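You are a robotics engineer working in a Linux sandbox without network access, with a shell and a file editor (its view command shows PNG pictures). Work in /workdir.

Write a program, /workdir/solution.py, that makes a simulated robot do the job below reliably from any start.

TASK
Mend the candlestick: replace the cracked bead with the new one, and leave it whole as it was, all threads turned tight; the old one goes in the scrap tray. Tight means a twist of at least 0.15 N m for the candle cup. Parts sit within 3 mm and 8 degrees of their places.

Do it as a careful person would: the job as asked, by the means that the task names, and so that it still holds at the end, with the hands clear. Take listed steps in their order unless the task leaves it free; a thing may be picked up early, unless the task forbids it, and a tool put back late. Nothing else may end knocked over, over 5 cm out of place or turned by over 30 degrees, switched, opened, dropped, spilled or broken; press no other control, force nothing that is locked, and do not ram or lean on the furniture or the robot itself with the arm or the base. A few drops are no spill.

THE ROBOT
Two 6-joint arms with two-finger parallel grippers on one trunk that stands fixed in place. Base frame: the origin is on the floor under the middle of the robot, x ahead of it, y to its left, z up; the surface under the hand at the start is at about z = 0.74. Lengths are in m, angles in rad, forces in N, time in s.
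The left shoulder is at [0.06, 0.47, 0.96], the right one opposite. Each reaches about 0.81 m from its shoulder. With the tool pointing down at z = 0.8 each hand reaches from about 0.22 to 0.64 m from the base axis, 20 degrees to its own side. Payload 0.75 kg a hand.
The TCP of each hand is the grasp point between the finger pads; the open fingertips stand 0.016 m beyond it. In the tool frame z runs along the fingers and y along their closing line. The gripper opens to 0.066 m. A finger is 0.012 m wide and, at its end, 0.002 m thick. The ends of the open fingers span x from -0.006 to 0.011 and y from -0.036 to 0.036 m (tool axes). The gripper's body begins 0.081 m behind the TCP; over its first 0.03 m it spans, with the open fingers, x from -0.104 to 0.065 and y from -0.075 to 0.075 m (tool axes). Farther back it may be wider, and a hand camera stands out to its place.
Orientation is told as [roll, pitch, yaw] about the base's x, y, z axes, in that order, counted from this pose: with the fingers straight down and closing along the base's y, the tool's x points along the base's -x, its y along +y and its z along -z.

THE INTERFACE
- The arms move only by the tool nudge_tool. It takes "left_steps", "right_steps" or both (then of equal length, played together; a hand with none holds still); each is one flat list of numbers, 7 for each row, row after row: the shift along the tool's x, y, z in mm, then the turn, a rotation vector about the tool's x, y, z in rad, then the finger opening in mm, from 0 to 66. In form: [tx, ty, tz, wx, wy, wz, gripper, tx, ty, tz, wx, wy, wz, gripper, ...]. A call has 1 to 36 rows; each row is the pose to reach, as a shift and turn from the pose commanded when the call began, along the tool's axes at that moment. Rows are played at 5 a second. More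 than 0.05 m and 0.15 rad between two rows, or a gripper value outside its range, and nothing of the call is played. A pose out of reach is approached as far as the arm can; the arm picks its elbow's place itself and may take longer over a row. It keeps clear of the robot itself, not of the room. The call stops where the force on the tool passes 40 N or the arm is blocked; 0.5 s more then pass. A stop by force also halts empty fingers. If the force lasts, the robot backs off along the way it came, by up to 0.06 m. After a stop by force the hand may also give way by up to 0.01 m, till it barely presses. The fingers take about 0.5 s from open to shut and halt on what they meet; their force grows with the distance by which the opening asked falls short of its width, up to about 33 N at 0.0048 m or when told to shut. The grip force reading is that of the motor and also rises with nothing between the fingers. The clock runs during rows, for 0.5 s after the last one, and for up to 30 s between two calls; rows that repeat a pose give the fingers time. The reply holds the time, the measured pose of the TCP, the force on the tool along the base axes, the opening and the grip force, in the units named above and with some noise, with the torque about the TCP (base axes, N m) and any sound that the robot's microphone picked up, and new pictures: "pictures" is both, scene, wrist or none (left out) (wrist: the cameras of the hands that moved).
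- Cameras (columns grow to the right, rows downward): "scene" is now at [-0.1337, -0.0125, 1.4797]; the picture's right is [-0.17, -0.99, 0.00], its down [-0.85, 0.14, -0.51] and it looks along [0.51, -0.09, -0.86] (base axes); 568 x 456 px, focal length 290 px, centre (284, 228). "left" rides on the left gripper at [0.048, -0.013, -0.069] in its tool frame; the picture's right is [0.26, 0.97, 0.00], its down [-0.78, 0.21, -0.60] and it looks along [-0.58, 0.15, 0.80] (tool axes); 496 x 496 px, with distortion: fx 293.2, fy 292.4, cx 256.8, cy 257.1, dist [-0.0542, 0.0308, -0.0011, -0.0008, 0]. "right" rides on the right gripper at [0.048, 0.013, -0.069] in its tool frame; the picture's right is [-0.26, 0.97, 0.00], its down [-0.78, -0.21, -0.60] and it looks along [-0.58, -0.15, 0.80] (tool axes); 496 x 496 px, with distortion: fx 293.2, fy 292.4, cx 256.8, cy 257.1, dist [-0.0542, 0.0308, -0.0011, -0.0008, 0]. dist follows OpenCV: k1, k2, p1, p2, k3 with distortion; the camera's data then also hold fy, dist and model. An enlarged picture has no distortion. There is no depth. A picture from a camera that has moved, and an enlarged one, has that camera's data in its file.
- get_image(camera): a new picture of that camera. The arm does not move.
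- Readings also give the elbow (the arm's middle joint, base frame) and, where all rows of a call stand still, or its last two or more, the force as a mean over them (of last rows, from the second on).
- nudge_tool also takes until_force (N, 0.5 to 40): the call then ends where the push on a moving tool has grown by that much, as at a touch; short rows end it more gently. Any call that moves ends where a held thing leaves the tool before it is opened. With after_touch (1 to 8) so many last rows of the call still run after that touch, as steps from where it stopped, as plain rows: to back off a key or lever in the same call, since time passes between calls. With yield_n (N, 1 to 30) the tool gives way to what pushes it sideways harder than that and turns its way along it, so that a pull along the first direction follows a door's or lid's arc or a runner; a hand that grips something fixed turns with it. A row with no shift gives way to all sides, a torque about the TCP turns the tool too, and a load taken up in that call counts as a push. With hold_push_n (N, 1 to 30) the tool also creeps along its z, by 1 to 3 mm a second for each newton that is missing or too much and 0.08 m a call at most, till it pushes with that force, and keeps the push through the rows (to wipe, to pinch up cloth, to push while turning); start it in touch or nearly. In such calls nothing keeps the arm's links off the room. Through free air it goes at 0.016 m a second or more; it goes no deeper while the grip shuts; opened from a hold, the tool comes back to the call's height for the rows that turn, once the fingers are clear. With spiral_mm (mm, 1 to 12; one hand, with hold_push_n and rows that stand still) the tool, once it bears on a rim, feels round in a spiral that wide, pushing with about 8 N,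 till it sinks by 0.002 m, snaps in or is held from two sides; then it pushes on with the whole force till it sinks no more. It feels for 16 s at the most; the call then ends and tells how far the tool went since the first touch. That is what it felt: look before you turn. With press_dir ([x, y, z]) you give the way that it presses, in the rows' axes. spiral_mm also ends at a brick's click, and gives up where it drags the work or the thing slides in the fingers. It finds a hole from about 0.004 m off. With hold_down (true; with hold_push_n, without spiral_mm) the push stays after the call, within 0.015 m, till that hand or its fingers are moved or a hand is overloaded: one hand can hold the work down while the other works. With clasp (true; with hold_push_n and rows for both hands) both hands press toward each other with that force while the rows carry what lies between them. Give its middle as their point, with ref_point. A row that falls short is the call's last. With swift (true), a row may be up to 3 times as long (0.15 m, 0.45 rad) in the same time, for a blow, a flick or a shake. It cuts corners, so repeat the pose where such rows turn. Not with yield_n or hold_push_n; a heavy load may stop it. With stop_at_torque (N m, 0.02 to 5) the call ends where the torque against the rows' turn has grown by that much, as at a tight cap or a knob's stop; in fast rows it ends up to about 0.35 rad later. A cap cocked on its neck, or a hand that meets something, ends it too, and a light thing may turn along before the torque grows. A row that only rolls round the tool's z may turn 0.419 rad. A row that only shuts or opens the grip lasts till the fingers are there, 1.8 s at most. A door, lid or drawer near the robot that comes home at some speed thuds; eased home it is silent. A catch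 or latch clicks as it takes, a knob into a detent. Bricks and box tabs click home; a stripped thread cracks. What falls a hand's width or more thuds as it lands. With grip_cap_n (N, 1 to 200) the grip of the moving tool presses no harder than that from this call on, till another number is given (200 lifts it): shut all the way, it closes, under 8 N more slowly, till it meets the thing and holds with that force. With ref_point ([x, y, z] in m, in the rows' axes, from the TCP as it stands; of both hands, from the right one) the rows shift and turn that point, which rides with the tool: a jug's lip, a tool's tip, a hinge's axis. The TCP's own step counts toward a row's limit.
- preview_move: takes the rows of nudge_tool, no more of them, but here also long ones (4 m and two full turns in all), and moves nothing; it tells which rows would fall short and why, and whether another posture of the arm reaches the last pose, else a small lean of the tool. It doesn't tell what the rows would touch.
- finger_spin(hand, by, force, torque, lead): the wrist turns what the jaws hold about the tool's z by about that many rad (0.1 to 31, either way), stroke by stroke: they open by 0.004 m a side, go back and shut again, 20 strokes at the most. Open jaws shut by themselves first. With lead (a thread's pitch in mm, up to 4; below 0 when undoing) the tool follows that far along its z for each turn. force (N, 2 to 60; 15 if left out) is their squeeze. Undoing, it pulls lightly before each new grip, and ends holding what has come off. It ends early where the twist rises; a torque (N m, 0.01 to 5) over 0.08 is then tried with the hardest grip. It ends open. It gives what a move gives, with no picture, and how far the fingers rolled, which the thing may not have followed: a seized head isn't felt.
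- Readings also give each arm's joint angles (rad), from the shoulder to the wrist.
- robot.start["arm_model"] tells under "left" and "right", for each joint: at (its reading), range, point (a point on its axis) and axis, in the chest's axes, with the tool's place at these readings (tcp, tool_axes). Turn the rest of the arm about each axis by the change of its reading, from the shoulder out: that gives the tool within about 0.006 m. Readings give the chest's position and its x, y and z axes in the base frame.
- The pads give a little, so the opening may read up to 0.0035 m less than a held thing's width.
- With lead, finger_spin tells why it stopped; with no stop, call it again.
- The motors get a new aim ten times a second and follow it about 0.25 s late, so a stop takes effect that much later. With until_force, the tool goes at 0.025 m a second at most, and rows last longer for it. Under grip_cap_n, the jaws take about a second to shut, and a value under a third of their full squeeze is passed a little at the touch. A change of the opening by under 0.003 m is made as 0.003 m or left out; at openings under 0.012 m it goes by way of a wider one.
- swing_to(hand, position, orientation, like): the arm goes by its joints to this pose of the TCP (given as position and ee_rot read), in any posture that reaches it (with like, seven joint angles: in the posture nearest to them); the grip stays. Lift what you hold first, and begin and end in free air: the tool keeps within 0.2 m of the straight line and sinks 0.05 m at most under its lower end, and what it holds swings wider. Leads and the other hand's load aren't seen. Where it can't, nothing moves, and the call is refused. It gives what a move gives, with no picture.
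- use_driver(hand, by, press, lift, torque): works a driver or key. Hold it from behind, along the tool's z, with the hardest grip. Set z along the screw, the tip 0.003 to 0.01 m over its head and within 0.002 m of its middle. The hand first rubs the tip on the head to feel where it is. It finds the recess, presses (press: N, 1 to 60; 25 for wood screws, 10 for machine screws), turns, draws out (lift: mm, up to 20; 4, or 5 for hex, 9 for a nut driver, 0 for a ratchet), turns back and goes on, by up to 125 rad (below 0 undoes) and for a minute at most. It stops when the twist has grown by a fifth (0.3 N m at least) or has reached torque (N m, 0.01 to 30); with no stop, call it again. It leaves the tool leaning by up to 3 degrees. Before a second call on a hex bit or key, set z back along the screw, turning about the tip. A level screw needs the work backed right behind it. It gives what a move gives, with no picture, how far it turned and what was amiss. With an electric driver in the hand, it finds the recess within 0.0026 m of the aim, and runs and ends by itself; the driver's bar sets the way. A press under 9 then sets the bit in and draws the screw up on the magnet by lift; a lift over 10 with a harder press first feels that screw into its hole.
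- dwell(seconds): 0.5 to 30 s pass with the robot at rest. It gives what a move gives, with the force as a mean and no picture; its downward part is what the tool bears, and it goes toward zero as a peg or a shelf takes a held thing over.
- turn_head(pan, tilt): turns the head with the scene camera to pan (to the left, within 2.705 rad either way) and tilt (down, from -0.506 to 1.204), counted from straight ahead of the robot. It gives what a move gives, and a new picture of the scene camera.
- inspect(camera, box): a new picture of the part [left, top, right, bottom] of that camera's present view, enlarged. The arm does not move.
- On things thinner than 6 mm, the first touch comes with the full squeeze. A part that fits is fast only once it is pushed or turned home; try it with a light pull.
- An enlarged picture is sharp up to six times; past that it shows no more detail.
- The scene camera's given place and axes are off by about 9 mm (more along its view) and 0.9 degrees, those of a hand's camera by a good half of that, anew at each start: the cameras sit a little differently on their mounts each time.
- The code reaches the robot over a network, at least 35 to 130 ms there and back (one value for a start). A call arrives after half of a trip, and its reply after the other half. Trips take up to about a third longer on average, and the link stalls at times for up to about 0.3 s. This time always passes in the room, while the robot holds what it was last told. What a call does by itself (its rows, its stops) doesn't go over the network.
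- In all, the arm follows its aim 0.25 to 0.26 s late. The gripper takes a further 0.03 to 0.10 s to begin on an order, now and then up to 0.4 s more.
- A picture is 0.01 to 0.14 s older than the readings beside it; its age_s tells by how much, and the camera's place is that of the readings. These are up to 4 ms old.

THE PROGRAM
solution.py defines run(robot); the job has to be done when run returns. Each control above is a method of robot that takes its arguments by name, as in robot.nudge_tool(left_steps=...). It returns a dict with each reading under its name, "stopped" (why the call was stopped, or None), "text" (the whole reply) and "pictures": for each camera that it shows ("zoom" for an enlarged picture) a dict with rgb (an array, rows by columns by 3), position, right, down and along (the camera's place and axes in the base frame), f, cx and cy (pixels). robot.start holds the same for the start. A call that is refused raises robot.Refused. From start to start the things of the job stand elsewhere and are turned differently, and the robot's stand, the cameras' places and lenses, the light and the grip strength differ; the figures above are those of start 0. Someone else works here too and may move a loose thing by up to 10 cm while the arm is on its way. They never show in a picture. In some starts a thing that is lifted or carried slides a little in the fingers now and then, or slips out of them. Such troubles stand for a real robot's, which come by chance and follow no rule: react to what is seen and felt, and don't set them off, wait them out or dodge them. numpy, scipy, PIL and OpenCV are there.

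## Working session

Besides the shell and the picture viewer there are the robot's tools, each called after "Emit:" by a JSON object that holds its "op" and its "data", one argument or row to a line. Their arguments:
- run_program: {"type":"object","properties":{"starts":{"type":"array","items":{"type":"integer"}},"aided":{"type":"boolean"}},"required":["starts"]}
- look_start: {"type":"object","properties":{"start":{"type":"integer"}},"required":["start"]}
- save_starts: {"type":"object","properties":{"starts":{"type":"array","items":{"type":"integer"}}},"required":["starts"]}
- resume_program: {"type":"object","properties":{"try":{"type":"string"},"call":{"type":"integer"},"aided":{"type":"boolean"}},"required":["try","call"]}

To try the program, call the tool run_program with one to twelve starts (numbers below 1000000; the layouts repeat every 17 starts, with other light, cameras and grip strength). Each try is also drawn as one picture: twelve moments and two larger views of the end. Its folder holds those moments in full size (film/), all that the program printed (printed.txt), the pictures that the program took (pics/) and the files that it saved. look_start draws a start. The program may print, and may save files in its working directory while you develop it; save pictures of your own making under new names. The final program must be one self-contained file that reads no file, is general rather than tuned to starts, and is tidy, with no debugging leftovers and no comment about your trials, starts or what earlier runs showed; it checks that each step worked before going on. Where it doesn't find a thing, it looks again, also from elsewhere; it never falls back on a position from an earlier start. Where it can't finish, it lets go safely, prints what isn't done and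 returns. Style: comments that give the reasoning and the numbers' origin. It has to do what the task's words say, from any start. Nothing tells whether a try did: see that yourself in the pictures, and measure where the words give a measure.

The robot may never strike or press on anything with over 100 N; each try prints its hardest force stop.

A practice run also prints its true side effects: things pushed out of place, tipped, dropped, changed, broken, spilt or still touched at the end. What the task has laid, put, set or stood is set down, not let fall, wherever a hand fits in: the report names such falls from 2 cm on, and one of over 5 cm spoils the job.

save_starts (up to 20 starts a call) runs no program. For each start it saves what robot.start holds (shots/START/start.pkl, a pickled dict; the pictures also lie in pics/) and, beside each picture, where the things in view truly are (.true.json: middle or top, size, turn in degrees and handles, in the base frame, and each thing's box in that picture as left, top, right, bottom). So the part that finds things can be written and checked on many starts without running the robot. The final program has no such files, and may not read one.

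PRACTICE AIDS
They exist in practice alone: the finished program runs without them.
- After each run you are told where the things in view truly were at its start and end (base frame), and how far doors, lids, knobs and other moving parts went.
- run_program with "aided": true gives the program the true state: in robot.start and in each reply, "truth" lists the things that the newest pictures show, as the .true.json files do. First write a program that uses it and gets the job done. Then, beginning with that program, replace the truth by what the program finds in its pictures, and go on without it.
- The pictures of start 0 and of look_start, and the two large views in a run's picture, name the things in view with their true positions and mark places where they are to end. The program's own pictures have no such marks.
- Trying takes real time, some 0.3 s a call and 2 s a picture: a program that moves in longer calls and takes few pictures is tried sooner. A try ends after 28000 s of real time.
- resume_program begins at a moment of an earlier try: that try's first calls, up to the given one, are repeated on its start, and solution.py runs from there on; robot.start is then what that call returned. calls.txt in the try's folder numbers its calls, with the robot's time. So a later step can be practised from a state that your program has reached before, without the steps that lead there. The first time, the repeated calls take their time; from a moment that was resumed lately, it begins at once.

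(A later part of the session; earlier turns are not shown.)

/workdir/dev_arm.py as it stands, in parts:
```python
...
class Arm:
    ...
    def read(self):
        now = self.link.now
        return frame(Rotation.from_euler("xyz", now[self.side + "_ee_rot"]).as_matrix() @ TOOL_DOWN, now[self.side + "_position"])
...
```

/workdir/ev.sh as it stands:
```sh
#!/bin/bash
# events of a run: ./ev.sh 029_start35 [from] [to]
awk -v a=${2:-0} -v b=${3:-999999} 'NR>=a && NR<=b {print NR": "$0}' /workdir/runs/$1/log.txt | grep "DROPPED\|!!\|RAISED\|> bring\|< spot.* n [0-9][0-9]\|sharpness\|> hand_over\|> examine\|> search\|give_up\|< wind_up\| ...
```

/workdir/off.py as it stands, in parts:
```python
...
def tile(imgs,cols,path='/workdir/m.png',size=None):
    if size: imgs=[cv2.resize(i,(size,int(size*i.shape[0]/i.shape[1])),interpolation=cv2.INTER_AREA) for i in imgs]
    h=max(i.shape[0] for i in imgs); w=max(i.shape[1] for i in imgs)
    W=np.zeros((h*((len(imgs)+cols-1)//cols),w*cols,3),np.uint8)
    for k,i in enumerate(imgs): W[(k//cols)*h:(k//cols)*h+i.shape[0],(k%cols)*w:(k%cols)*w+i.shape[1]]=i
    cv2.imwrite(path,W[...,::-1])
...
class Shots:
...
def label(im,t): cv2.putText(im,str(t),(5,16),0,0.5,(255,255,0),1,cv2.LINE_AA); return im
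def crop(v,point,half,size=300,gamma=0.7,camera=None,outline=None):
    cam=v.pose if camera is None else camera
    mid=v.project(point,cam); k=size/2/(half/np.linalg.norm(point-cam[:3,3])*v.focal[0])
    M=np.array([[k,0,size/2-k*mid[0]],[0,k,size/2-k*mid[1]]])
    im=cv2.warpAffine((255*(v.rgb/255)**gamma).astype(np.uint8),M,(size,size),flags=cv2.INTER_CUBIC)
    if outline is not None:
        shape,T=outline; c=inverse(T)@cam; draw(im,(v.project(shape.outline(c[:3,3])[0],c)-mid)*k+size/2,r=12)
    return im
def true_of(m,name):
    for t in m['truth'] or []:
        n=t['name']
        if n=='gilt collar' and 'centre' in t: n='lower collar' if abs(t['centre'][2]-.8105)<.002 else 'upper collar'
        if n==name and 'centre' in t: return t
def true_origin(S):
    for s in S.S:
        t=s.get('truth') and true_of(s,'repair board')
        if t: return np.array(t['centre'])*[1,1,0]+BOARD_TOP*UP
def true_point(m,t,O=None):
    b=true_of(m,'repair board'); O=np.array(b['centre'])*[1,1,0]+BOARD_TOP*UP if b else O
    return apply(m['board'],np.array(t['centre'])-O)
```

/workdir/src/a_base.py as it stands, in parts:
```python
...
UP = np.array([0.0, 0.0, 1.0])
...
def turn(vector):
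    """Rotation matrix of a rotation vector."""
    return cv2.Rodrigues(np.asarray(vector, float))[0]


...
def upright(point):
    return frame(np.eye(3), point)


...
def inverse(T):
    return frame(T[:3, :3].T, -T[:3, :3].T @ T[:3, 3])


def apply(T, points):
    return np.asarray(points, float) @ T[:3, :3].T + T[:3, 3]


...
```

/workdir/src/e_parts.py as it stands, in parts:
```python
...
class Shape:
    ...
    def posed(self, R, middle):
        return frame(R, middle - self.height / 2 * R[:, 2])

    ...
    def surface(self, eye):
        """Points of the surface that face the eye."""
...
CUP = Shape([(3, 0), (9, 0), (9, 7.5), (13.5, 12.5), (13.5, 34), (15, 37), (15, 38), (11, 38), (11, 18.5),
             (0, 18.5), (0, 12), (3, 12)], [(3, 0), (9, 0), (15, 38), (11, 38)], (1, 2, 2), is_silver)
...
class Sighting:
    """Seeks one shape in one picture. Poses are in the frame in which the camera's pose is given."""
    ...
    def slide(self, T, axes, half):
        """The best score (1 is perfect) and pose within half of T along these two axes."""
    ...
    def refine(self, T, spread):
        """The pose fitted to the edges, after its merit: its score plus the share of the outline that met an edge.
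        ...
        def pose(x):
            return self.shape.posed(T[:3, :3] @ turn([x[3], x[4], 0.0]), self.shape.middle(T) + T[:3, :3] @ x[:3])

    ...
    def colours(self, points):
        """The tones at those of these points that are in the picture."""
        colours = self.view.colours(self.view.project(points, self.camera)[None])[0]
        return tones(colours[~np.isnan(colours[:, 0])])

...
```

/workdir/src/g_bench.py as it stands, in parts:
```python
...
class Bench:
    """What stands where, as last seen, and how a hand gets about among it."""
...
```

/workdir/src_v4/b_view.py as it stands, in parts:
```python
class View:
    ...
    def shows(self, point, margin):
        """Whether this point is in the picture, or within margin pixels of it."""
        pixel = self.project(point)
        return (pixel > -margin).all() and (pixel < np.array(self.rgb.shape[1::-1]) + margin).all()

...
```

```bash
cd /workdir; sed -n '1,26p;318,384p' runs/029_start37/log.txt | sed 's/  */ /g' | cut -c1-330
```

```text
 > survey () #0 t=0.0 r=0
 < grip (48,) F [4.2, -1.4, 0.6] gap 0.0479 gf 0.1
 < grip (48,) F [3.2, 0.0, 0.6] gap 0.0479 gf 0.1
 < overview ok
 < spot new bead r 0.33 n 1 mid [ 6.1 141.7 12.9] axis [0. 0. 1.] merits [1.78 1.78 0.91 0.88]
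 > calibrate (right) #7 t=6.7 r=9
 < travel r #8 to [-42.7 -42.2 240. ] miss 1.9 5.2 0.012 F [3.4, 3.7, 2.1] gap 0.0479 gf 0.1 twist 0.00 q [ 0.78 0.71 0.69 -0. 1.72 0. ]
 < look shot 1 board True fingers 1 tcp [-37.6 -39. 245.1] gap 0.0479 | foot [ 0. 0. 56.] y-90.0 t0 | cup [ 0. 0. 121.] y-90.0 t0 | pan [ 0. 0. 103.] y-90.0 t0 | cracked [ 0. 0. 76.] y-90.0 t0 | new [ 6. 141. 13.] y168.0 t0
 < travel r #10 to [ -7.3 -79.7 210. ] miss 2.3 -1.2 0.007 F [-0.1, -0.4, -0.1] gap 0.0479 gf 0.0 twist 0.80 q [ 0.65 0.72 0.8 0.09 1.66 -0.79]
 < look shot 2 board True fingers 1 tcp [ -5.4 -81.9 209.7] gap 0.0479 | foot [ 0. 0. 56.] y-90.0 t0 | cup [ 0. 0. 121.] y-90.0 t0 | pan [ 0. 0. 103.] y-90.0 t0 | cracked [ 0. 0. 76.] y-90.0 t0 | new [ 6. 141. 13.] y168.0 t0
 < travel r #12 to [-59.8 -4.8 210. ] miss 1.1 -0.5 0.008 F [3.1, 3.4, 1.5] gap 0.0479 gf 0.1 twist -0.77 q [0.82 0.79 0.67 0.08 1.7 0.78]
 < look shot 3 board True fingers 1 tcp [-59.8 -3.7 208.8] gap 0.0479 | foot [ 0. 0. 56.] y-90.0 t0 | cup [ 0. 0. 121.] y-90.0 t0 | pan [ 0. 0. 103.] y-90.0 t0 | cracked [ 0. 0. 76.] y-90.0 t0 | new [ 6. 141. 13.] y168.0 t0
 < travel r #14 to [-42.7 -42.2 190. ] miss 0.8 0.5 0.005 F [5.2, 4.8, 0.6] gap 0.0479 gf 0.0 twist 0.00 q [0.75 0.45 1.36 0.09 1.05 0. ]
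 < look shot 4 board True fingers 1 tcp [-44.5 -45.2 188.2] gap 0.0479 | foot [ 0. 0. 56.] y-90.0 t0 | cup [ 0. 0. 121.] y-90.0 t0 | pan [ 0. 0. 103.] y-90.0 t0 | cracked [ 0. 0. 76.] y-90.0 t0 | new [ 6. 141. 13.] y168.0 t0
 > calibrate (left) #15 t=22.8 r=30
 < travel r #16 to [-185.7 -348.6 248. ] miss 0.4 0.2 0.005 F [2.3, 0.3, 1.0] gap 0.0479 gf 0.1 twist -0.28 q [ 0.26 -0.33 2.1 0.08 1.4 0.29]
 < travel l #17 to [-89.3 107.8 240. ] miss 0.9 5.2 0.012 F [-0.5, 2.0, -0.2] gap 0.0479 gf 0.0 twist 0.00 q [ 0.89 0.68 0.75 -0. 1.7 0. ]
 < look shot 5 board True fingers 1 tcp [-81.8 106. 243.9] gap 0.0479 | foot [ 0. 0. 56.] y-90.0 t0 | cup [ 0. 0. 121.] y-90.0 t0 | pan [ 0. 0. 103.] y-90.0 t0 | cracked [ 0. 0. 76.] y-90.0 t0 | new [ 6. 141. 13.] y168.0 t0
 < travel l #19 to [-157.5 28.4 210. ] miss 1.9 0.9 0.005 F [0.3, 0.2, -0.6] gap 0.0479 gf 0.1 twist 0.88 q [1.07 0.81 0.63 0.05 1.69 0.9 ]
 < look shot 6 board True fingers 2 tcp [-157.6 27.7 211.4] gap 0.0479 | foot [ 0. 0. 56.] y-90.0 t0 | cup [ 0. 0. 121.] y-90.0 t0 | pan [ 0. 0. 103.] y-90.0 t0 | cracked [ 0. 0. 76.] y-90.0 t0 | new [ 6. 141. 13.] y168.0 t0
 < travel l #21 to [ 1.3 160. 210. ] miss 2.3 1.0 0.007 F [2.2, -0.9, -0.3] gap 0.0479 gf 0.1 twist -0.88 q [ 0.69 0.78 0.68 0.04 1.66 -0.86]
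 < look shot 7 board True fingers 2 tcp [ 4.2 162.7 212. ] gap 0.0479 | foot [ 0. 0. 56.] y-90.0 t0 | cup [ 0. 0. 121.] y-90.0 t0 | pan [ 0. 0. 103.] y-90.0 t0 | cracked [ 0. 0. 76.] y-90.0 t0 | new [ 6. 141. 13.] y168.0 t0
 < travel l #23 to [-38.3 46.2 190. ] miss 2.2 -0.0 0.004 F [-2.8, 2.5, -1.7] gap 0.0479 gf 0.0 twist 0.00 q [0.89 0.74 0.87 0.04 1.22 0.02]
 < look shot 8 board True fingers 2 tcp [-40. 44.6 189.7] gap 0.0479 | foot [ 0. 0. 56.] y-90.0 t0 | cup [ 0. 0. 121.] y-90.0 t0 | pan [ 0. 0. 103.] y-90.0 t0 | cracked [ 0. 0. 76.] y-90.0 t0 | new [ 6. 141. 13.] y168.0 t0
CHECKPOINT 24_at_foot_unscrew 24
 > at_foot (unscrew, 8) #24 t=43.8 r=53
 > hand_over (right, cracked bead) #200 t=484.4 r=967
 < travel r #201 to [-157.7 107.9 140.5] miss 0.3 -2.0 0.003 F [2.9, 2.5, -3.2] gap 0.0305 gf 12.5 twist -2.67 q [0.87 0.63 1.75 2.16 0.78 0.69]
 < look shot 46 board False fingers 2 tcp [-157.7 107.6 138.5] gap 0.0305 | foot [ 0. 1. 56.] y-89.0 t0 | cup [ -73. -123. 19.] y-47.0 t0 | pan [ -41. -166. 5.] y-168.0 t0 | collar [-64. -79. 4.] y-13.0 t0 | cracked [-156. 113. 136.] y0.0 t91 | new [ 6. 141. 13.] y168.0 t0
 < see_held held mid [3.2 1. 7.2] axis [ 0.296 -0.002 0.955] world mid [-156.7 115.5 139.5] merits [1.58 1.57 1.18 1.21 0.96 1.19 0.83 0.76 0.83]
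 < travel l #203 to [-154.4 192.5 139.4] miss 1.7 -3.3 0.016 F [1.6, -0.4, -1.7] gap 0.0479 gf 0.1 twist -1.93 q [ 0.43 0.57 2.3 2.04 1.43 -1.31]
 < look shot 47 board True fingers 2 tcp [-151.7 193.3 138. ] gap 0.0479 | foot [ 0. 1. 56.] y-89.0 t0 | cup [ -73. -123. 19.] y-47.0 t0 | pan [ -41. -166. 5.] y-168.0 t0 | collar [-64. -79. 4.] y-13.0 t0 | cracked [-157. 113. 137.] y0.0 t91 | new [ 6. 141. 13.] y168.0 t0
 < see_offered T[-159.3 101.7 137.4]z[0. 1. 0.01] merits [1.57 1.56 1.57]
 < move l #205 to [-156.4 151.7 137.9] miss 2.1 -1.4 0.001 F [-2.6, 1.1, 2.4] gap 0.0479 gf 0.1
 < move l #206 to [-156.4 151.7 137.9] miss 0.0 0.4 0.005 F [-0.6, -0.3, -1.6] gap 0.0479 gf 0.1
 < look shot 48 board True fingers 2 tcp [-156.3 151.7 138.5] gap 0.0479 | foot [ 0. 1. 56.] y-89.0 t0 | cup [ -73. -123. 19.] y-47.0 t0 | pan [ -41. -166. 5.] y-168.0 t0 | collar [-64. -79. 4.] y-13.0 t0 | cracked [-157. 113. 137.] y0.0 t91 | new [ 6. 141. 13.] y168.0 t0
 < see_offered T[-159.6 101.3 137.9]z[0. 1. 0.] merits [1.42 1.41 1.43]
 < move l #208 to [-156.7 139.3 138.1] miss 0.9 -1.1 0.005 F [0.2, 0.7, 0.9] gap 0.0479 gf 0.1
 < move l #209 to [-156.7 139.3 138.1] miss 1.4 1.1 0.011 F [1.7, -1.6, -1.6] gap 0.0479 gf 0.0
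 < move l #210 to [-156.7 139.3 138.1] miss 1.1 1.0 0.002 F [-0.2, 0.5, -0.3] gap 0.0479 gf 0.0
 < look shot 49 board True fingers 2 tcp [-157.9 139.2 139.1] gap 0.0479 | foot [ 0. 1. 56.] y-89.0 t0 | cup [ -73. -123. 19.] y-47.0 t0 | pan [ -41. -166. 5.] y-168.0 t0 | cracked [-157. 113. 138.] y0.0 t91 | new [ 6. 141. 13.] y168.0 t0
 < see_offered T[-159.7 101. 138.3]z[0.01 1. 0. ] merits [1.48 1.47 1.48]
 < move l #212 to [-156.7 121. 138.4] miss 1.1 -0.8 0.006 F [-1.1, 0.8, 0.8] gap 0.0479 gf 0.0
 < move l #213 to [-156.7 121. 138.4] miss 0.4 1.6 0.004 F [1.5, 0.3, -2.1] gap 0.0479 gf 0.1
 < move l #214 to [-156.7 121. 138.4] miss 0.7 -0.5 0.002 F [-2.0, 0.6, 1.6] gap 0.0479 gf 0.1
 < look shot 50 board True fingers 2 tcp [-157.4 120.7 138. ] gap 0.0479 | foot [ 0. 1. 56.] y-89.0 t0 | cup [ -73. -123. 19.] y-47.0 t0 | pan [ -41. -166. 5.] y-168.0 t0 | cracked [-157. 113. 138.] y0.0 t91 | new [ 6. 141. 13.] y168.0 t0
 < see_offered T[-159.7 100.6 138.8]z[ 0.01 1. -0. ] merits [1.4 1.4 1.4]
 < move l #216 to [-156.7 120.6 138.7] miss 0.4 -0.9 0.003 F [-1.6, 1.4, 0.8] gap 0.0479 gf 0.0
 < grip (0, 15) F [-3.0, 0.7, 1.0] gap 0.0305 gf 13.4
 < grip (47.0,) F [1.2, -0.8, -0.4] gap 0.0473 gf 0.0
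 < move r #219 to [-158.5 40.6 161.3] miss 0.9 2.4 0.006 F [0.9, 1.4, -1.0] gap 0.0473 gf 0.0
 < travel r #220 to [-185.7 -348.6 248. ] miss 1.2 2.7 0.012 F [0.6, 1.2, 1.1] gap 0.0473 gf 0.0 twist -0.28 q [ 0.26 -0.34 2.1 0.09 1.4 0.29]
 > put (left, cracked bead, in the tray) #220 t=526.4 r=1025
 < look shot 51 board True fingers 2 tcp [-156.3 120.8 138.9] gap 0.0305 | foot [ 0. 1. 56.] y-89.0 t0 | cup [ -73. -123. 19.] y-47.0 t0 | pan [ -41. -166. 5.] y-168.0 t0 | cracked [-156. 113. 137.] y0.0 t90 | new [ 6. 141. 13.] y168.0 t0
 < see_held held mid [2.4 1.5 7.6] axis [ 0.008 -0.003 -1. ] world mid [-158.8 113.2 137.4] merits [1.53 1.2 1.16 1.07 1.16 1.03 0.83 0.85 0.99] cpu 1.5
 > set_down (left, cracked bead, T[-92. 118. 0.]z[-0. -0. 1.]) #221 t=526.4 r=1030
 < travel l #222 to [-91.7 115.1 60.6] miss 1.3 2.9 0.007 F [0.0, 1.1, 1.0] gap 0.0305 gf 13.0 twist -0.06 q [ 0.88 0.74 1.26 0.04 1.13 -0.05]
 < look shot 52 board True fingers 2 tcp [-92.1 116.6 63.2] gap 0.0305 | foot [ 0. 1. 56.] y-89.0 t0 | cup [ -73. -123. 19.] y-47.0 t0 | pan [ -41. -166. 5.] y-168.0 t0 | cracked [-91. 117. 56.] y-62.0 t0 | new [ 6. 141. 13.] y168.0 t0
 < see_held held mid [1.7 0.7 7.3] axis [ 0.008 -0.003 -1. ] world mid [-92.6 118.4 56. ] merits [1.68 1.29 1.31 1.16 1.2 1.11 0.91 0.89 1.09] cpu 1.6
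 < move l #224 to [-91.5 116.2 25.2] miss 1.2 -2.3 0.004 F [1.0, -1.7, 0.9] gap 0.0305 gf 12.5
 < move l #225 to [-91.5 116.2 25.2] miss 0.5 -3.5 0.005 F [4.7, -5.5, -0.3] gap 0.0305 gf 12.8
 < move l #226 to [-91.5 116.2 25.2] miss 0.6 -1.4 0.004 F [1.5, -1.0, -0.6] gap 0.0305 gf 12.6
 < look shot 53 board True fingers 2 tcp [-92.1 116.3 23.8] gap 0.0305 | foot [ 0. 1. 56.] y-89.0 t0 | cup [ -73. -123. 19.] y-47.0 t0 | pan [ -41. -166. 5.] y-168.0 t0 | cracked [-91. 117. 17.] y-62.0 t0 | new [ 6. 141. 13.] y168.0 t0
 < spot new bead r 0.11 n 1 mid [-90.3 117.5 13.3] axis [0. 0. 1.] merits [1.07 1.05 0.43 0.4 ]
 < see_held held mid [1.8 0.5 7.2] axis [ 0.008 -0.003 -1. ] world mid [-92.8 118.2 16.7] merits [1.68 1.49 1.31 1.13 1.06 1.06 0.98 0.86 1.01] cpu 1.5
 < move l #228 to [-91.3 116.2 18.7] miss 0.5 1.8 0.001 F [-3.6, 4.3, -0.8] gap 0.0305 gf 13.0
 > let_go (left, cracked bead, T[-92. 118. 0.]z[-0. -0. 1.]) #228 t=545.9 r=1057
 < grip (47.0,) F [0.2, 0.5, 1.0] gap 0.0476 gf 0.1
 < move l #230 to [-91.1 115.4 60.6] miss 1.8 1.1 0.006 F [2.8, -1.5, -1.4] gap 0.0476 gf 0.0
 < look shot 54 board True fingers 2 tcp [-89.7 114.3 61.7] gap 0.0476 | foot [ 0. 1. 56.] y-89.0 t0 | cup [ -73. -123. 19.] y-47.0 t0 | pan [ -41. -166. 5.] y-168.0 t0 | cracked [-91. 116. 13.] y-61.0 t0 | new [ 6. 141. 13.] y168.0 t0
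 < sight RAISED Setback: it isn't where it was
 < let_go RAISED Setback: it isn't where it was
 < set_down RAISED Setback: it isn't where it was
 < put RAISED Setback: it isn't where it was
 > recover (left) #231 t=549.4 r=1063
 < grip (47.0,) F [1.4, -1.2, -1.1] gap 0.0476 gf 0.0
 < move l #233 to [-89.7 114.3 70. ] miss 0.3 -0.4 0.004 F [5.7, -5.2, -1.4] gap 0.0476 gf 0.1
 > search (cracked bead) #233 t=553.5 r=1065
 < travel l #234 to [-152. 121.8 170. ] miss 1.3 1.4 0.005 F [0.4, -0.5, -1.1] gap 0.0476 gf 0.0 twist 0.89 q [0.97 0.45 1.39 0.04 1.27 0.92]
 < look shot 55 board True fingers 2 tcp [-151.1 122.8 171. ] gap 0.0476 | foot [ 0. 1. 56.] y-89.0 t0 | cup [ -73. -123. 19.] y-47.0 t0 | pan [ -41. -166. 5.] y-168.0 t0 | collar [-64. -79. 4.] y-13.0 t0 | cracked [-91. 116. 13.] y-61.0 t0 | new [ 6. 141. 13.] y168.0 t0
 < see_on_rod cracked bead None merits [0.]
 < spot cracked bead r 0.15 n 26 mid [ 7. 141.7 12.9] axis [0. 0. 1.] merits [1.81 1.8 1.8 1.8 ] cpu 1.4
CHECKPOINT 235_examine_bead 235
 > examine (cracked bead) #235 t=556.5 r=1070
 < travel l #236 to [-38.4 180.9 150. ] miss 0.3 0.5 0.003 F [1.5, -1.0, 0.6] gap 0.0476 gf 0.1 twist 0.00 q [0.71 0.59 1.23 0.04 1.3 0.02]
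 < look shot 56 board True fingers 2 tcp [-37.8 181.2 150.4] gap 0.0476 | foot [ 0. 1. 56.] y-89.0 t0 | cup [ -73. -123. 19.] y-47.0 t0 | pan [ -41. -166. 5.] y-168.0 t0 | cracked [-91. 116. 13.] y-61.0 t0 | new [ 6. 141. 13.] y168.0 t0
 < enlarge shot 57
 < spot cracked bead r 0.03 n 26 mid [ 6. 143. 13.] axis [ 0. 0. -1.] merits [1.8 1.8 1.38 1.34] cpu 2.6
 < enlarge shot 58
 < sharpness 5.29
 > plan (cracked bead, in the tray) #239 t=561.2 r=1082
 < plan (left, H[ 0.4 0. -5.7]z[0.2 0. 0.98], T[ 7.3 142.1 20.4]z[ 0.16 -0.12 -0.98])
 > pick (left, H[ 0.4 0. -5.7]z[0.2 0. 0.98], T[ 7.3 142.1 20.4]z[ 0.16 -0.12 -0.98], cracked bead) #239 t=561.2 r=1084
```

```bash
cd /workdir; cat > t.py <<'EOF'
exec(open('/workdir/off.py').read())
ims=[]
for run in ('029_start37','029_start41','029_start35','029_start44'):
    S=Shots(run)
    for k,s in enumerate(S.S):
        if s['tag'].startswith('zoom') and 'showing' in s:
            v=S[k]
            m=v.meta
            p=m['point']
            best=None
            for n in ('cracked bead','new bead','upper collar','drip pan'):
                t=true_of(m,n)
                if t:
                    d=np.linalg.norm(true_point(m,t,true_origin(S))-p)
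                    if best is None or d<best[0]: best=(d,n,t.get('tilt'))
            if 'bead' in best[1]:
                im=cv2.resize((255*(v.rgb/255)**0.7).astype(np.uint8),(330,330),interpolation=cv2.INTER_AREA)
                ims.append(label(im,f"{run[-2:]} {k} {best[1]} t{best[2]}"))
print(len(ims)); tile(ims[:12],4)
EOF
python3 t.py
```

```text
10
```

View /workdir/m.png

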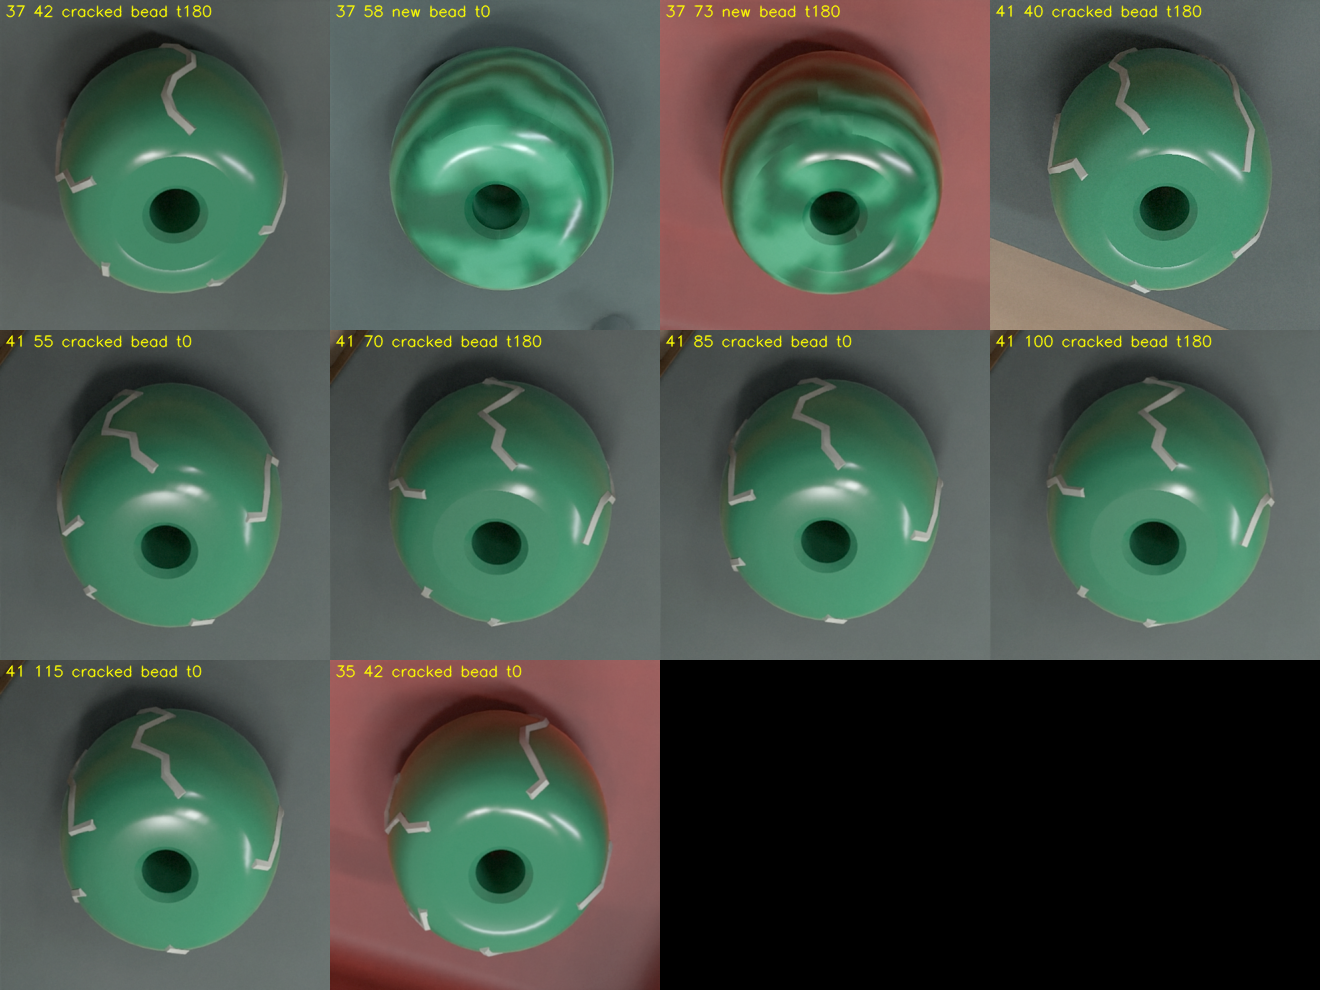

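```bash
cd /workdir; sed -n '609,662p' runs/029_start37/log.txt | sed 's/  */ /g' | grep "look\|spot\|enlarge" | cut -c1-260 | sed 's/| foot.*| cup/| cup/; s/| pan.*//'; echo; ./ev.sh 029_start44
```

```text
 < look shot 99 board True fingers 2 tcp [-65. -3.6 172.6] gap 0.042 | cup [-45. -71. 14.] y-52.0 t90 
 < spot candle cup r 0.15 n 26 mid [ 65.7 -124.2 14. ] axis [ 0.48 0.88 -0.06] merits [1.25 1.24 1.19 1.14] cpu 28.6
 < look shot 100 board True fingers 2 tcp [ 14.9 -156.8 150.4] gap 0.042 | cup [-45. -71. 14.] y-52.0 t90 
 < enlarge shot 101
 < spot candle cup r 0.03 n 26 none merits [0.77 0.68 0.67 0.64] cpu 5.0
 < look shot 102 board True fingers 2 tcp [-82.3 65.4 150.8] gap 0.0468 | cup [-45. -71. 14.] y-52.0 t90 
 < enlarge shot 103
 < spot candle cup r 0.03 n 26 none merits [0.85 0.79 0.49 0.46] cpu 3.6
 < look shot 104 board True fingers 2 tcp [ 51.8 -182.6 147.8] gap 0.042 | cup [-45. -71. 14.] y-52.0 t90 
 < enlarge shot 105
 < spot candle cup r 0.03 n 26 none merits [0.82 0.8 0.78 0.73] cpu 4.3
 < look shot 106 board True fingers 2 tcp [ 7. -108.6 148.8] gap 0.042 | cup [-45. -71. 14.] y-52.0 t90 
 < enlarge shot 107
 < spot candle cup r 0.03 n 26 none merits [1.1 1.02 0.93 0.91] cpu 4.5
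 < look shot 108 board True fingers 2 tcp [-49.9 -46.6 169.4] gap 0.042 | cup [-45. -71. 14.] y-52.0 t90 
 < spot candle cup r 0.15 n 26 mid [ 9.7 48.8 20.4] axis [-0.85 0.53 -0.01] merits [1.25 1.24 1.2 1.12] cpu 28.3
 < look shot 109 board True fingers 2 tcp [-45.7 -10. 151.6] gap 0.042 | cup [-45. -71. 14.] y-52.0 t90 
 < enlarge shot 110
 < spot candle cup r 0.03 n 26 none merits [1.11 0.85 0.82 0.82] cpu 7.1
 < look shot 111 board True fingers 2 tcp [-44.6 104.4 147.1] gap 0.0468 | cup [-45. -71. 14.] y-52.0 t90 
 < enlarge shot 112
 < spot candle cup r 0.03 n 26 mid [-7.8 31.3 24.9] axis [-0.89 -0.47 -0.01] merits [1.18 1.11 1.05 1. ] cpu 4.7

26: > at_foot (unscrew, 8) #24
93: > bring (candle cup, on the bench) #70
119: !! call 86 nudge_tool None ['heard: thud']
121: DROPPED candle cup [-50.9 -87.5 126.1]
126: > search (candle cup) #88
130: < spot candle cup r 0.15 n 26 mid [-10.6 -22.9 21.8] axis [-0.94 0.34 -0.05]  [1.21 1.21 1.14 1.13] cpu 19.4
132: > examine (candle cup) #90
136: < spot candle cup r 0.03 n 26 none  [0.8 0.67 0.55 0.54] cpu 7.8
141: < spot candle cup r 0.03 n 26 none  [0.88 0.74 0.71 0.68] cpu 6.6
146: < spot candle cup r 0.03 n 26 none  [0.92 0.88 0.88 0.78] cpu 7.9
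151: < spot candle cup r 0.03 n 26 none  [0.9 0.85 0.77 0.75] cpu 8.0
156: < spot candle cup r 0.03 n 26 none  [0.93 0.93 0.93 0.9 ] cpu 7.6
161: < spot candle cup r 0.03 n 26 mid [-46.5 -12.5 22.2] axis [-0.89 0.46 -0.02]  [1.16 1.11 1.1 1.09] cpu 7.4
163: > bring (drip pan, on the bench) #113
186: !! call 126 nudge_tool stopped in row 9 (right hand): the held thing left the tool
193: > search (drip pan) #128
197: < spot drip pan r 0.15 n 14 mid [-10.6 -49.8 11.7] axis [-0.13 -0.32 0.94]  [1.37 1.35 1.35 1.35] cpu 16.3
199: > examine (drip pan) #130
203: < spot drip pan r 0.03 n 14 mid [-10. -49.6 11.7] axis [-0.06 -0.33 0.94]  [1.52 1.42 1.4 1.3 ] cpu 4.2
205: < sharpness 10.05
207: > bring (upper collar, on the bench) #134
232: !! call 147 nudge_tool stopped in row 6 (right hand): the held thing left the tool
240: > search (upper collar) #150
244: < spot upper collar r 0.15 n 14 mid [-65. -64.9 4.5] axis [ 0. 0. -1.]  [1.86 1.86 1.86 1.86] cpu 2.2
246: > examine (upper collar) #152
250: < spot upper collar r 0.03 n 14 mid [-65.4 -65. 4.5] axis [0. 0. 1.]  [1.49 1.45 1.37 1.36]
252: < sharpness 0.44
254: > bring (cracked bead, in the tray) #156
292: > bring (new bead, on the rod) #175
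315: !! call 190 nudge_tool None ['heard: thud']
317: DROPPED new bead [103.7 116.9 151.4]
322: > search (new bead) #192
326: < spot new bead r 0.15 n 26 none  [0. 0. 0. 0.]
330: < spot new bead r 0.4 n 26 mid [145.1 72.3 16.7] axis [-0.55 0.03 0.84]  [1.64 1.64 1.62 1.62]
332: > examine (new bead) #197
336: < spot new bead r 0.03 n 26 none  [1.08 1.07 1.01 0.94] cpu 2.0
341: < spot new bead r 0.03 n 26 mid [156.9 74.2 2.2] axis [-0.89 -0.39 -0.23]  [1.64 1.61 1.42 1.41] cpu 1.9
343: < plan RAISED Trouble: no hand gets at the new bead
344: < bring RAISED Trouble: no hand gets at the new bead
345: > give_up () #204
350: END 206 515.4 real 827 cpu 129
```

```bash
cd /workdir; grep -n "shot" runs/029_start44/log.txt | sed -n '/^12[0-9]\|^13[0-9]\|^14[0-9]\|^15[0-9]\|^16[0-9]/p' | sed 's/  */ /g; s/| foot.*| cup/| cup/; s/| pan.*//' | cut -c1-150; cat > t.py <<'EOF'
exec(open('/workdir/off.py').read())
ims=[]
for run,ks in (('029_start37',(99,108,112)),('029_start44',(21,22,33))):
    S=Shots(run)
    for k in ks:
        v=S[k]
        im=cv2.resize((255*(v.rgb/255)**0.7).astype(np.uint8),(496,496),interpolation=cv2.INTER_AREA)
        ims.append(label(im,f"{run[-2:]} {k} {v.meta['tag']}"))
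tile(ims,3)
EOF
python3 t.py
```

```text
128: < look shot 18 board True fingers 2 tcp [ -56. -131.7 175.3] gap 0.0418 | cup [ -47. -101. 14.] y-162.0 t90 
134: < look shot 19 board True fingers 2 tcp [-50.8 -67.2 147.6] gap 0.0418 | cup [ -47. -101. 14.] y-162.0 t90 
135: < enlarge shot 20
139: < look shot 21 board True fingers 2 tcp [-53.5 46.9 153.1] gap 0.0481 | cup [ -47. -101. 14.] y-162.0 t90 
140: < enlarge shot 22
144: < look shot 23 board True fingers 2 tcp [ -4.7 -84.8 147. ] gap 0.0418 | cup [ -47. -101. 14.] y-162.0 t90 
145: < enlarge shot 24
149: < look shot 25 board True fingers 2 tcp [-127.8 1.2 154.3] gap 0.0481 | cup [ -47. -101. 14.] y-162.0 t90 
150: < enlarge shot 26
154: < look shot 27 board True fingers 2 tcp [-72. -27. 148.2] gap 0.0418 | cup [ -47. -101. 14.] y-162.0 t90 
155: < enlarge shot 28
159: < look shot 29 board True fingers 2 tcp [ 22.7 112. 153.1] gap 0.0481 | cup [ -47. -101. 14.] y-162.0 t90 
160: < enlarge shot 30
169: < look shot 31 board True fingers 2 tcp [ 0.1 4.9 142.1] gap 0.0658 | cup [ -47. -101. 14.] y-162.0 t90 
```

View /workdir/m.png

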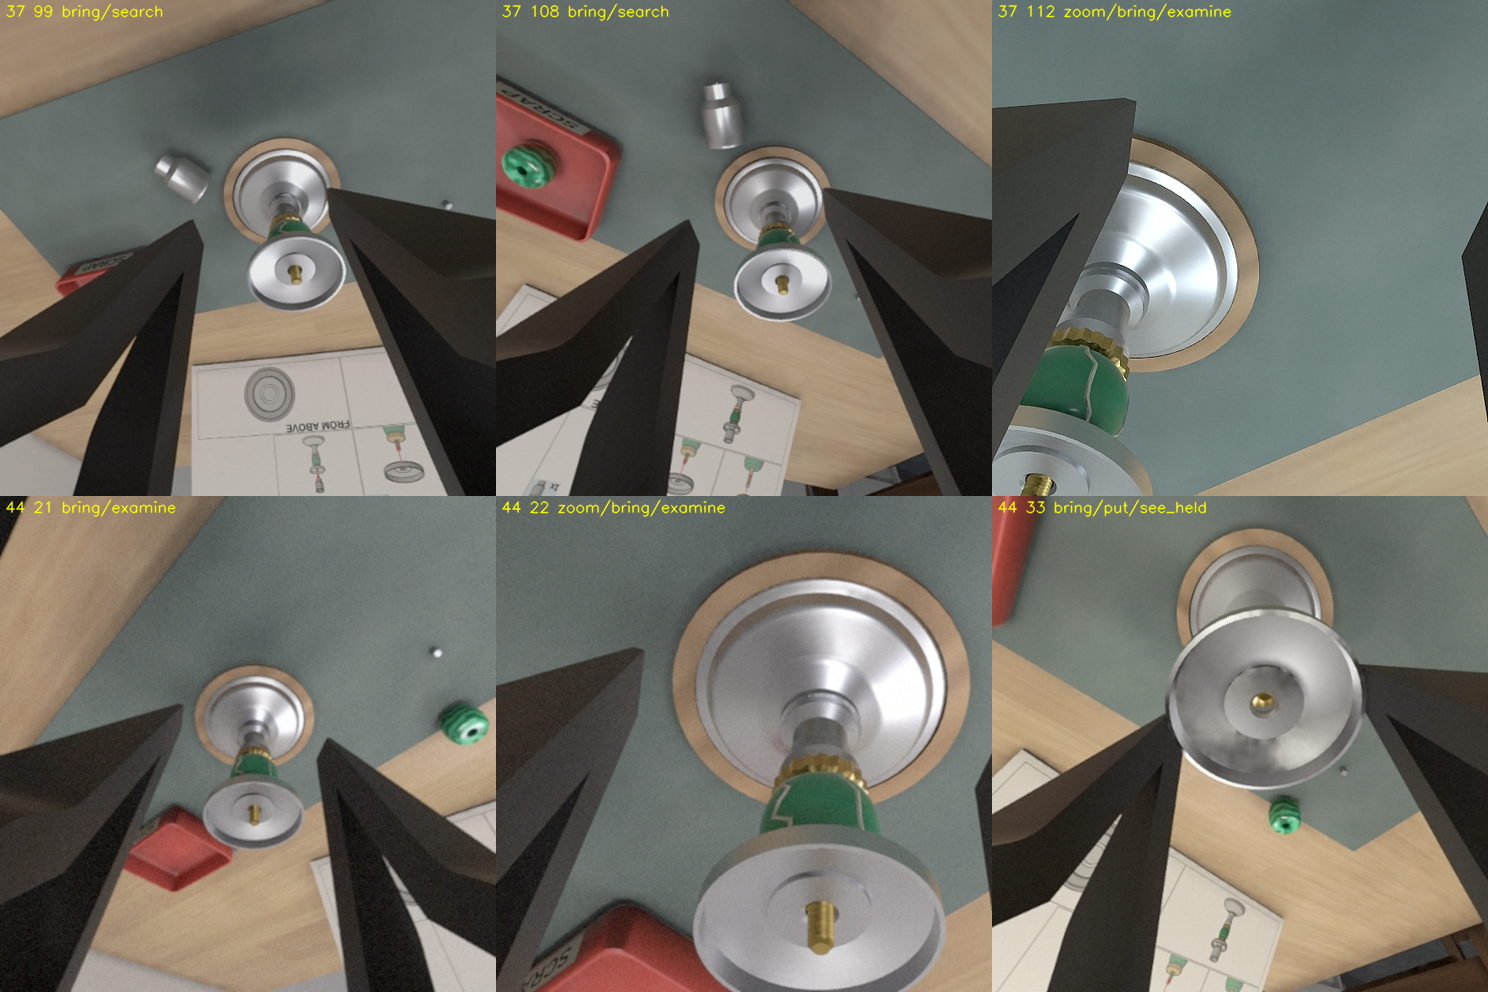

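```bash
cd /workdir; cat > an24.py <<'EOF'
exec(open('/workdir/off.py').read())
import time
M=[]; f=Sighting.merit
def merit(s,T,met): r=f(s,T,met); M.append(r); return r
Sighting.merit=merit
def bench_of(m):
    b=Bench(); b.board=m['board']; b.foot=m['foot']; b.tray=b.board@upright([.06,-.18,0])
    for p in b.parts: p.place,p.pose=m['parts'][p.name]
    return b
EOF
cat > t.py <<'EOF'
exec(open('/workdir/an24.py').read())
ims=[]
for run,ks in (('029_start37',(99,100,108,109)),('029_start44',(18,19,23,27))):
    S=Shots(run); O=true_origin(S)
    for k in ks:
        v=S[k]; m=v.meta; t=true_of(m,'candle cup'); mid=true_point(m,t,O)
        if not v.shows(mid,-10): print(k,'out'); continue
        s=Sighting(v,v.pose,CUP); res=[]
        for a in range(12):
            R=turn(2*np.pi*a/12*UP)@turn([0,np.pi/2,0])
            sc,p=s.slide(CUP.posed(R,mid),np.eye(3)[:2],0.008)
            mer,p2=s.refine(p,[0.003,0.003,0.003,0.15,0.15])
            res.append((round(sc,2),round(mer,2),a,p2))
        res.sort(key=lambda r:-r[1])
        p=res[0][3]
        pts=apply(p,CUP.surface(apply(inverse(p),v.pose[:3,3])))
        print(run[-2:],k,[r[:3] for r in res[:4]],np.median(s.colours(pts),0))
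        ims.append(crop(v,mid,0.035,300,outline=(CUP,p)))
tile(ims,4)
EOF
python3 t.py
```

```text
37 99 [(np.float64(0.41), np.float64(1.36), 1), (np.float64(0.33), np.float64(0.96), 7), (np.float64(0.28), np.float64(0.93), 2), (np.float64(0.29), np.float64(0.89), 8)] [4.4961 0.0025 0.01  ]
37 100 [(np.float64(0.44), np.float64(1.37), 1), (np.float64(0.23), np.float64(0.76), 8), (np.float64(0.29), np.float64(0.69), 10), (np.float64(0.23), np.float64(0.65), 2)] [ 4.3727 -0.0004  0.0041]
37 108 [(np.float64(0.4), np.float64(1.31), 1), (np.float64(0.26), np.float64(1.07), 2), (np.float64(0.37), np.float64(0.9), 10), (np.float64(0.35), np.float64(0.77), 4)] [4.5292 0.0063 0.0104]
37 109 [(np.float64(0.42), np.float64(1.24), 1), (np.float64(0.3), np.float64(1.13), 8), (np.float64(0.32), np.float64(0.76), 7), (np.float64(0.28), np.float64(0.62), 4)] [4.5679 0.0054 0.0244]
44 18 [(np.float64(0.29), np.float64(1.25), 10), (np.float64(0.31), np.float64(0.99), 1), (np.float64(0.18), np.float64(0.97), 0), (np.float64(0.33), np.float64(0.81), 4)] [4.5444 0.0136 0.0761]
44 19 [(np.float64(0.39), np.float64(1.4), 10), (np.float64(0.24), np.float64(1.06), 0), (np.float64(0.27), np.float64(1.02), 1), (np.float64(0.3), np.float64(0.97), 4)] [4.5315 0.0212 0.073 ]
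44 23 [(np.float64(0.3), np.float64(0.77), 3), (np.float64(0.31), np.float64(0.76), 4), (np.float64(0.29), np.float64(0.65), 1), (np.float64(0.21), np.float64(0.64), 10)] [4.5332 0.0105 0.0409]
44 27 [(np.float64(0.22), np.float64(1.2), 10), (np.float64(0.26), np.float64(0.82), 7), (np.float64(0.32), np.float64(0.72), 1), (np.float64(0.24), np.float64(0.68), 9)] [ 4.3136 -0.0031  0.0516]
```

View /workdir/m.png

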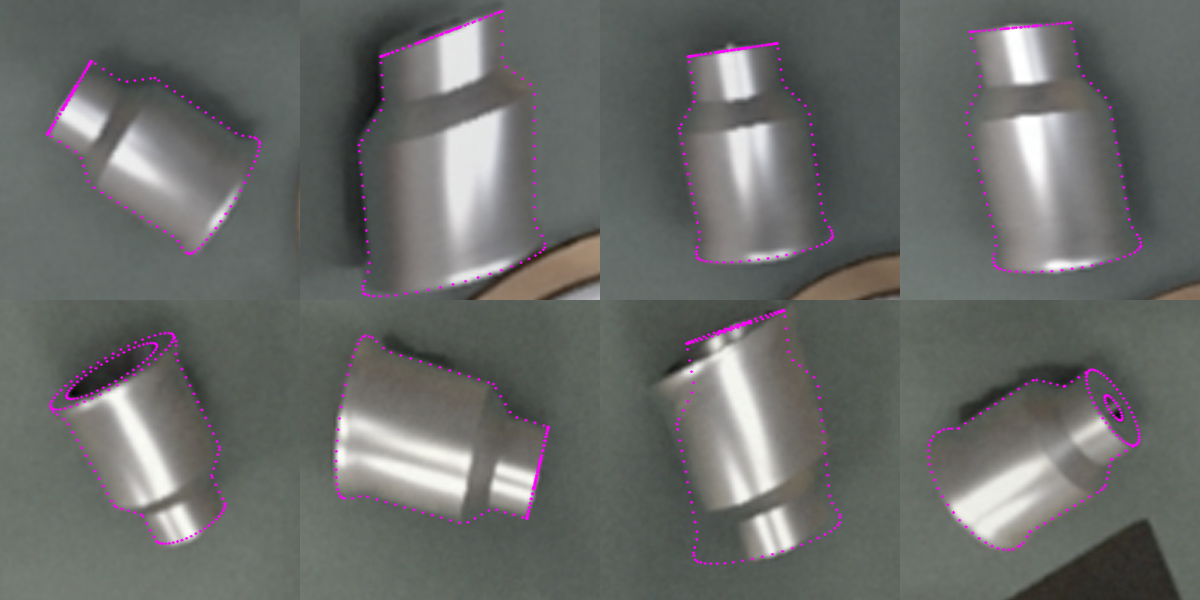

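```bash
cd /workdir; cat dry.py; sed -n 322,345p runs/029_start44/log.txt | sed 's/  */ /g; s/| foot.*| new/| new/' | cut -c1-200; grep -h "held thing left" runs/*/log.txt | wc -l; grep -l "held thing left" runs/*/log.txt; ls runs
```

```text
# kinematic dry run: ideal eyes, joints with bands
exec(open('/workdir/off.py').read())
import time
class Fake:
    class Refused(Exception): pass
    def __init__(s,n):
        s.start=pickle.load(open(f'/workdir/shots/{n}/start.pkl','rb')); s.now=dict(s.start); s.t=0; s.calls=0
        s.ch={h:Chain(s.start,h) for h in ('left','right')}
        s.q={h:s.ch[h].at.copy() for h in s.ch}; s.cq={h:s.q[h].copy() for h in s.ch}; s.cmd={h:s.ch[h].pose(s.q[h]) for h in s.ch}
        s.true={}
        for f in glob.glob(f'/workdir/shots/{n}/**/*.true.json',recursive=True):
            j=json.load(open(f)); j=j if isinstance(j,list) else j.get('things',j.get('truth'))
            for t in j: s.true.setdefault(t['name'],t)
    def go(s,h,T):
        c=s.ch[h]; q=c.joints(T,s.cq[h])
        if q is None: print('   IK fail',h); return
        s.cq[h]=q; mid=q+Hand.SAG*c.weight(q); s.q[h]=np.clip(s.q[h],mid-Hand.HALF_BAND,mid+Hand.HALF_BAND)
    def reply(s):
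        s.calls+=1; s.t+=0.6
        for h,c in s.ch.items():
            T=c.pose(s.q[h]); s.now[h+'_position']=T[:3,3]; s.now[h+'_ee_rot']=Rotation.from_matrix(T[:3,:3]@TOOL_DOWN.T).as_euler('xyz')
            a=np.zeros(7); a[c.used]=s.q[h]; s.now[h+'_joint angles']=a
        s.now['stopped']=None; s.now['t']=s.t; return dict(s.now)
    def nudge_tool(s,left_steps=None,right_steps=None,**k):
        for h,rows in (('left',left_steps),('right',right_steps)):
            if rows is None: continue
            base=s.cmd[h]
            for r in np.reshape(rows,(-1,7)):
                s.cmd[h]=base@frame(turn(r[3:6]),r[:3]/1000); s.go(h,s.cmd[h]); s.t+=0.2; s.now[h+'_finger_gap']=r[6]/1000
        return s.reply()
    def swing_to(s,hand,position,orientation):
        T=frame(Rotation.from_euler('xyz',orientation).as_matrix()@TOOL_DOWN,position); a=s.cmd[hand]
        for k in range(10): s.go(hand,between(a,T,(k+1)/10,0))
        s.cmd[hand]=T; s.t+=2; return s.reply()
    def dwell(s,seconds): return s.reply()
    def turn_head(s,**k): return s.reply()
class V: sees_board=True
def make(n,verbose=True):
    r=Fake(n); j=Job(r); b=j.bench
    def centre(n): return np.array(r.true[n]['centre'] if 'centre' in r.true[n] else r.true[n]['top'])
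    C=centre('candlestick foot' if 'candlestick foot' in r.true else 'cracked bead')*[1,1,0]+BOARD_TOP*UP
    def survey():
        for h in (j.left,j.right): h.swing(h.aside); h.grip(48)
        b.board=upright(C); b.foot=upright(C); b.tray=upright(C+[.06,-.18,0])
        for p in b.parts: p.pose=upright(b.on_axis(p.seat))
        b.new_bead.place=LOOSE; b.new_bead.pose=upright(centre('new bead')*[1,1,0]+BOARD_TOP*UP)
    j.survey=survey
    for h in (j.left,j.right): h.look=lambda board:V(); h.fingers_seen=2
    j.look=lambda h:V(); j.sight=lambda h,p,*a,**k:np.zeros(3); j.see_held=lambda h:V(); j.holds=lambda h,p:True
    b.see_foot=lambda v:True; j.wind_up=lambda:0.3
    globals()['tray_in']=lambda *a:None
    return r,j
if __name__=='__main__':
  for n in [int(a) for a in sys.argv[1:]] or range(17):
    r,j=make(n); out=[]; t0=time.time()
    def wrap(name,fmt):
        f=getattr(j,name)
        def g(*a):
            res=f(*a); out.append(fmt(res,*a)); return res
        setattr(j,name,g)
    wrap('plan',lambda res,p,pl:f"{p.name.split()[0][:3]}{p.name.split()[1][:3]}:{res[0].side[0]}{np.arcsin(-res[1][0,2]):+.1f}")
    wrap('plan_strokes',lambda res:f"[{j.lean} {j.sweep:.1f}]"); wrap('recover',lambda res,h:'RECOVER'); wrap('steady_foot',lambda res,n:f"<{np.round(j.left.joints(),1)}>")
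    try: j.mend(); e='ok'
    except (Trouble,Setback) as x: e=repr(x)
    print(n,e,f"t={r.t:.0f} calls={r.calls} cpu={time.time()-t0:.0f}",' '.join(out),flush=True)
 > search (new bead) #192 t=477.7 r=786
 < travel l #193 to [ 14.2 107.1 170. ] miss 2.8 -0.1 0.010 F [-2.0, 2.3, -1.7] gap 0.0472 gf 0.2 twist 0.93 q [0.8 0.85 0.7 0.04 1.61 0.87]
 < look shot 54 board True fingers 2 tcp [ 17. 108. 169.8] gap 0.0472 | new [154. 73. 4.] y-57.0 t105
 < see_on_rod new bead None merits [0.]
 < spot new bead r 0.15 n 26 none merits [0. 0. 0. 0.]
 < travel l #195 to [-114.9 450.7 248. ] miss 1.9 -0.1 0.015 F [0.6, 0.3, 1.2] gap 0.0472 gf 0.2 twist 0.28 q [ 0.24 -0.3 2.08 0.05 1.36 0.22]
 < overview ok
 < see_on_rod new bead None merits [0.]
 < spot new bead r 0.4 n 26 mid [145.1 72.3 16.7] axis [-0.55 0.03 0.84] merits [1.64 1.64 1.62 1.62]
CHECKPOINT 197_examine_bead 197
 > examine (new bead) #197 t=488.1 r=799
 < travel l #198 to [ 55.8 152.5 150. ] miss 1.4 -2.2 0.010 F [5.4, -4.5, 0.1] gap 0.0472 gf 0.0 twist 0.00 q [ 0.69 0.86 0.75 0.05 1.56 -0.06]
 < look shot 56 board True fingers 2 tcp [ 56.2 151. 147.7] gap 0.0472 | new [154. 73. 4.] y-57.0 t105
 < enlarge shot 57
 < spot new bead r 0.03 n 26 none merits [1.08 1.07 1.01 0.94] cpu 2.0
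 < travel l #201 to [-114.9 450.7 248. ] miss 1.9 0.3 0.009 F [1.7, -0.3, 0.4] gap 0.0472 gf 0.1 twist 0.28 q [ 0.23 -0.3 2.07 0.05 1.37 0.21]
 < travel r #202 to [ 45.2 -25.8 150. ] miss 2.5 0.0 0.007 F [0.3, 0.3, -0.2] gap 0.0466 gf 0.0 twist 0.00 q [ 0.77 0.86 0.75 0.01 1.5 -0.01]
 < look shot 58 board True fingers 2 tcp [ 43.6 -27.6 150.1] gap 0.0466 | new [154. 73. 4.] y-57.0 t105
 < enlarge shot 59
 < spot new bead r 0.03 n 26 mid [156.9 74.2 2.2] axis [-0.89 -0.39 -0.23] merits [1.64 1.61 1.42 1.41] cpu 1.9
 > plan (new bead, on the rod) #204 t=506.2 r=820
 < plan RAISED Trouble: no hand gets at the new bead
 < bring RAISED Trouble: no hand gets at the new bead
 > give_up () #204 t=506.2 r=821
29
runs/022_start1/log.txt
runs/025_start27/log.txt
runs/025_start33/log.txt
runs/029_start35/log.txt
runs/029_start44/log.txt
002_start0
003_start1
004_start1
005_start1
006_start1
006_start7
007_start1
007_start19
007_start7
008_start1
009_start1
010_start1
011_start1
012_start1
013_start1
014_start1
015_start1
016_start1
017_start1
018_start1
019_start1
020_start1
021_start0
021_start10
021_start15
021_start16
021_start2
021_start6
021_start7
021_start9
022_start1
023_start0
023_start1
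023_start2
023_start3
023_start4
023_start5
023_start6
023_start7
024_start7
025_start17
025_start26
025_start27
025_start33
026_start26
027_start26
028_start26
029_start35
029_start37
029_start41
029_start44
```

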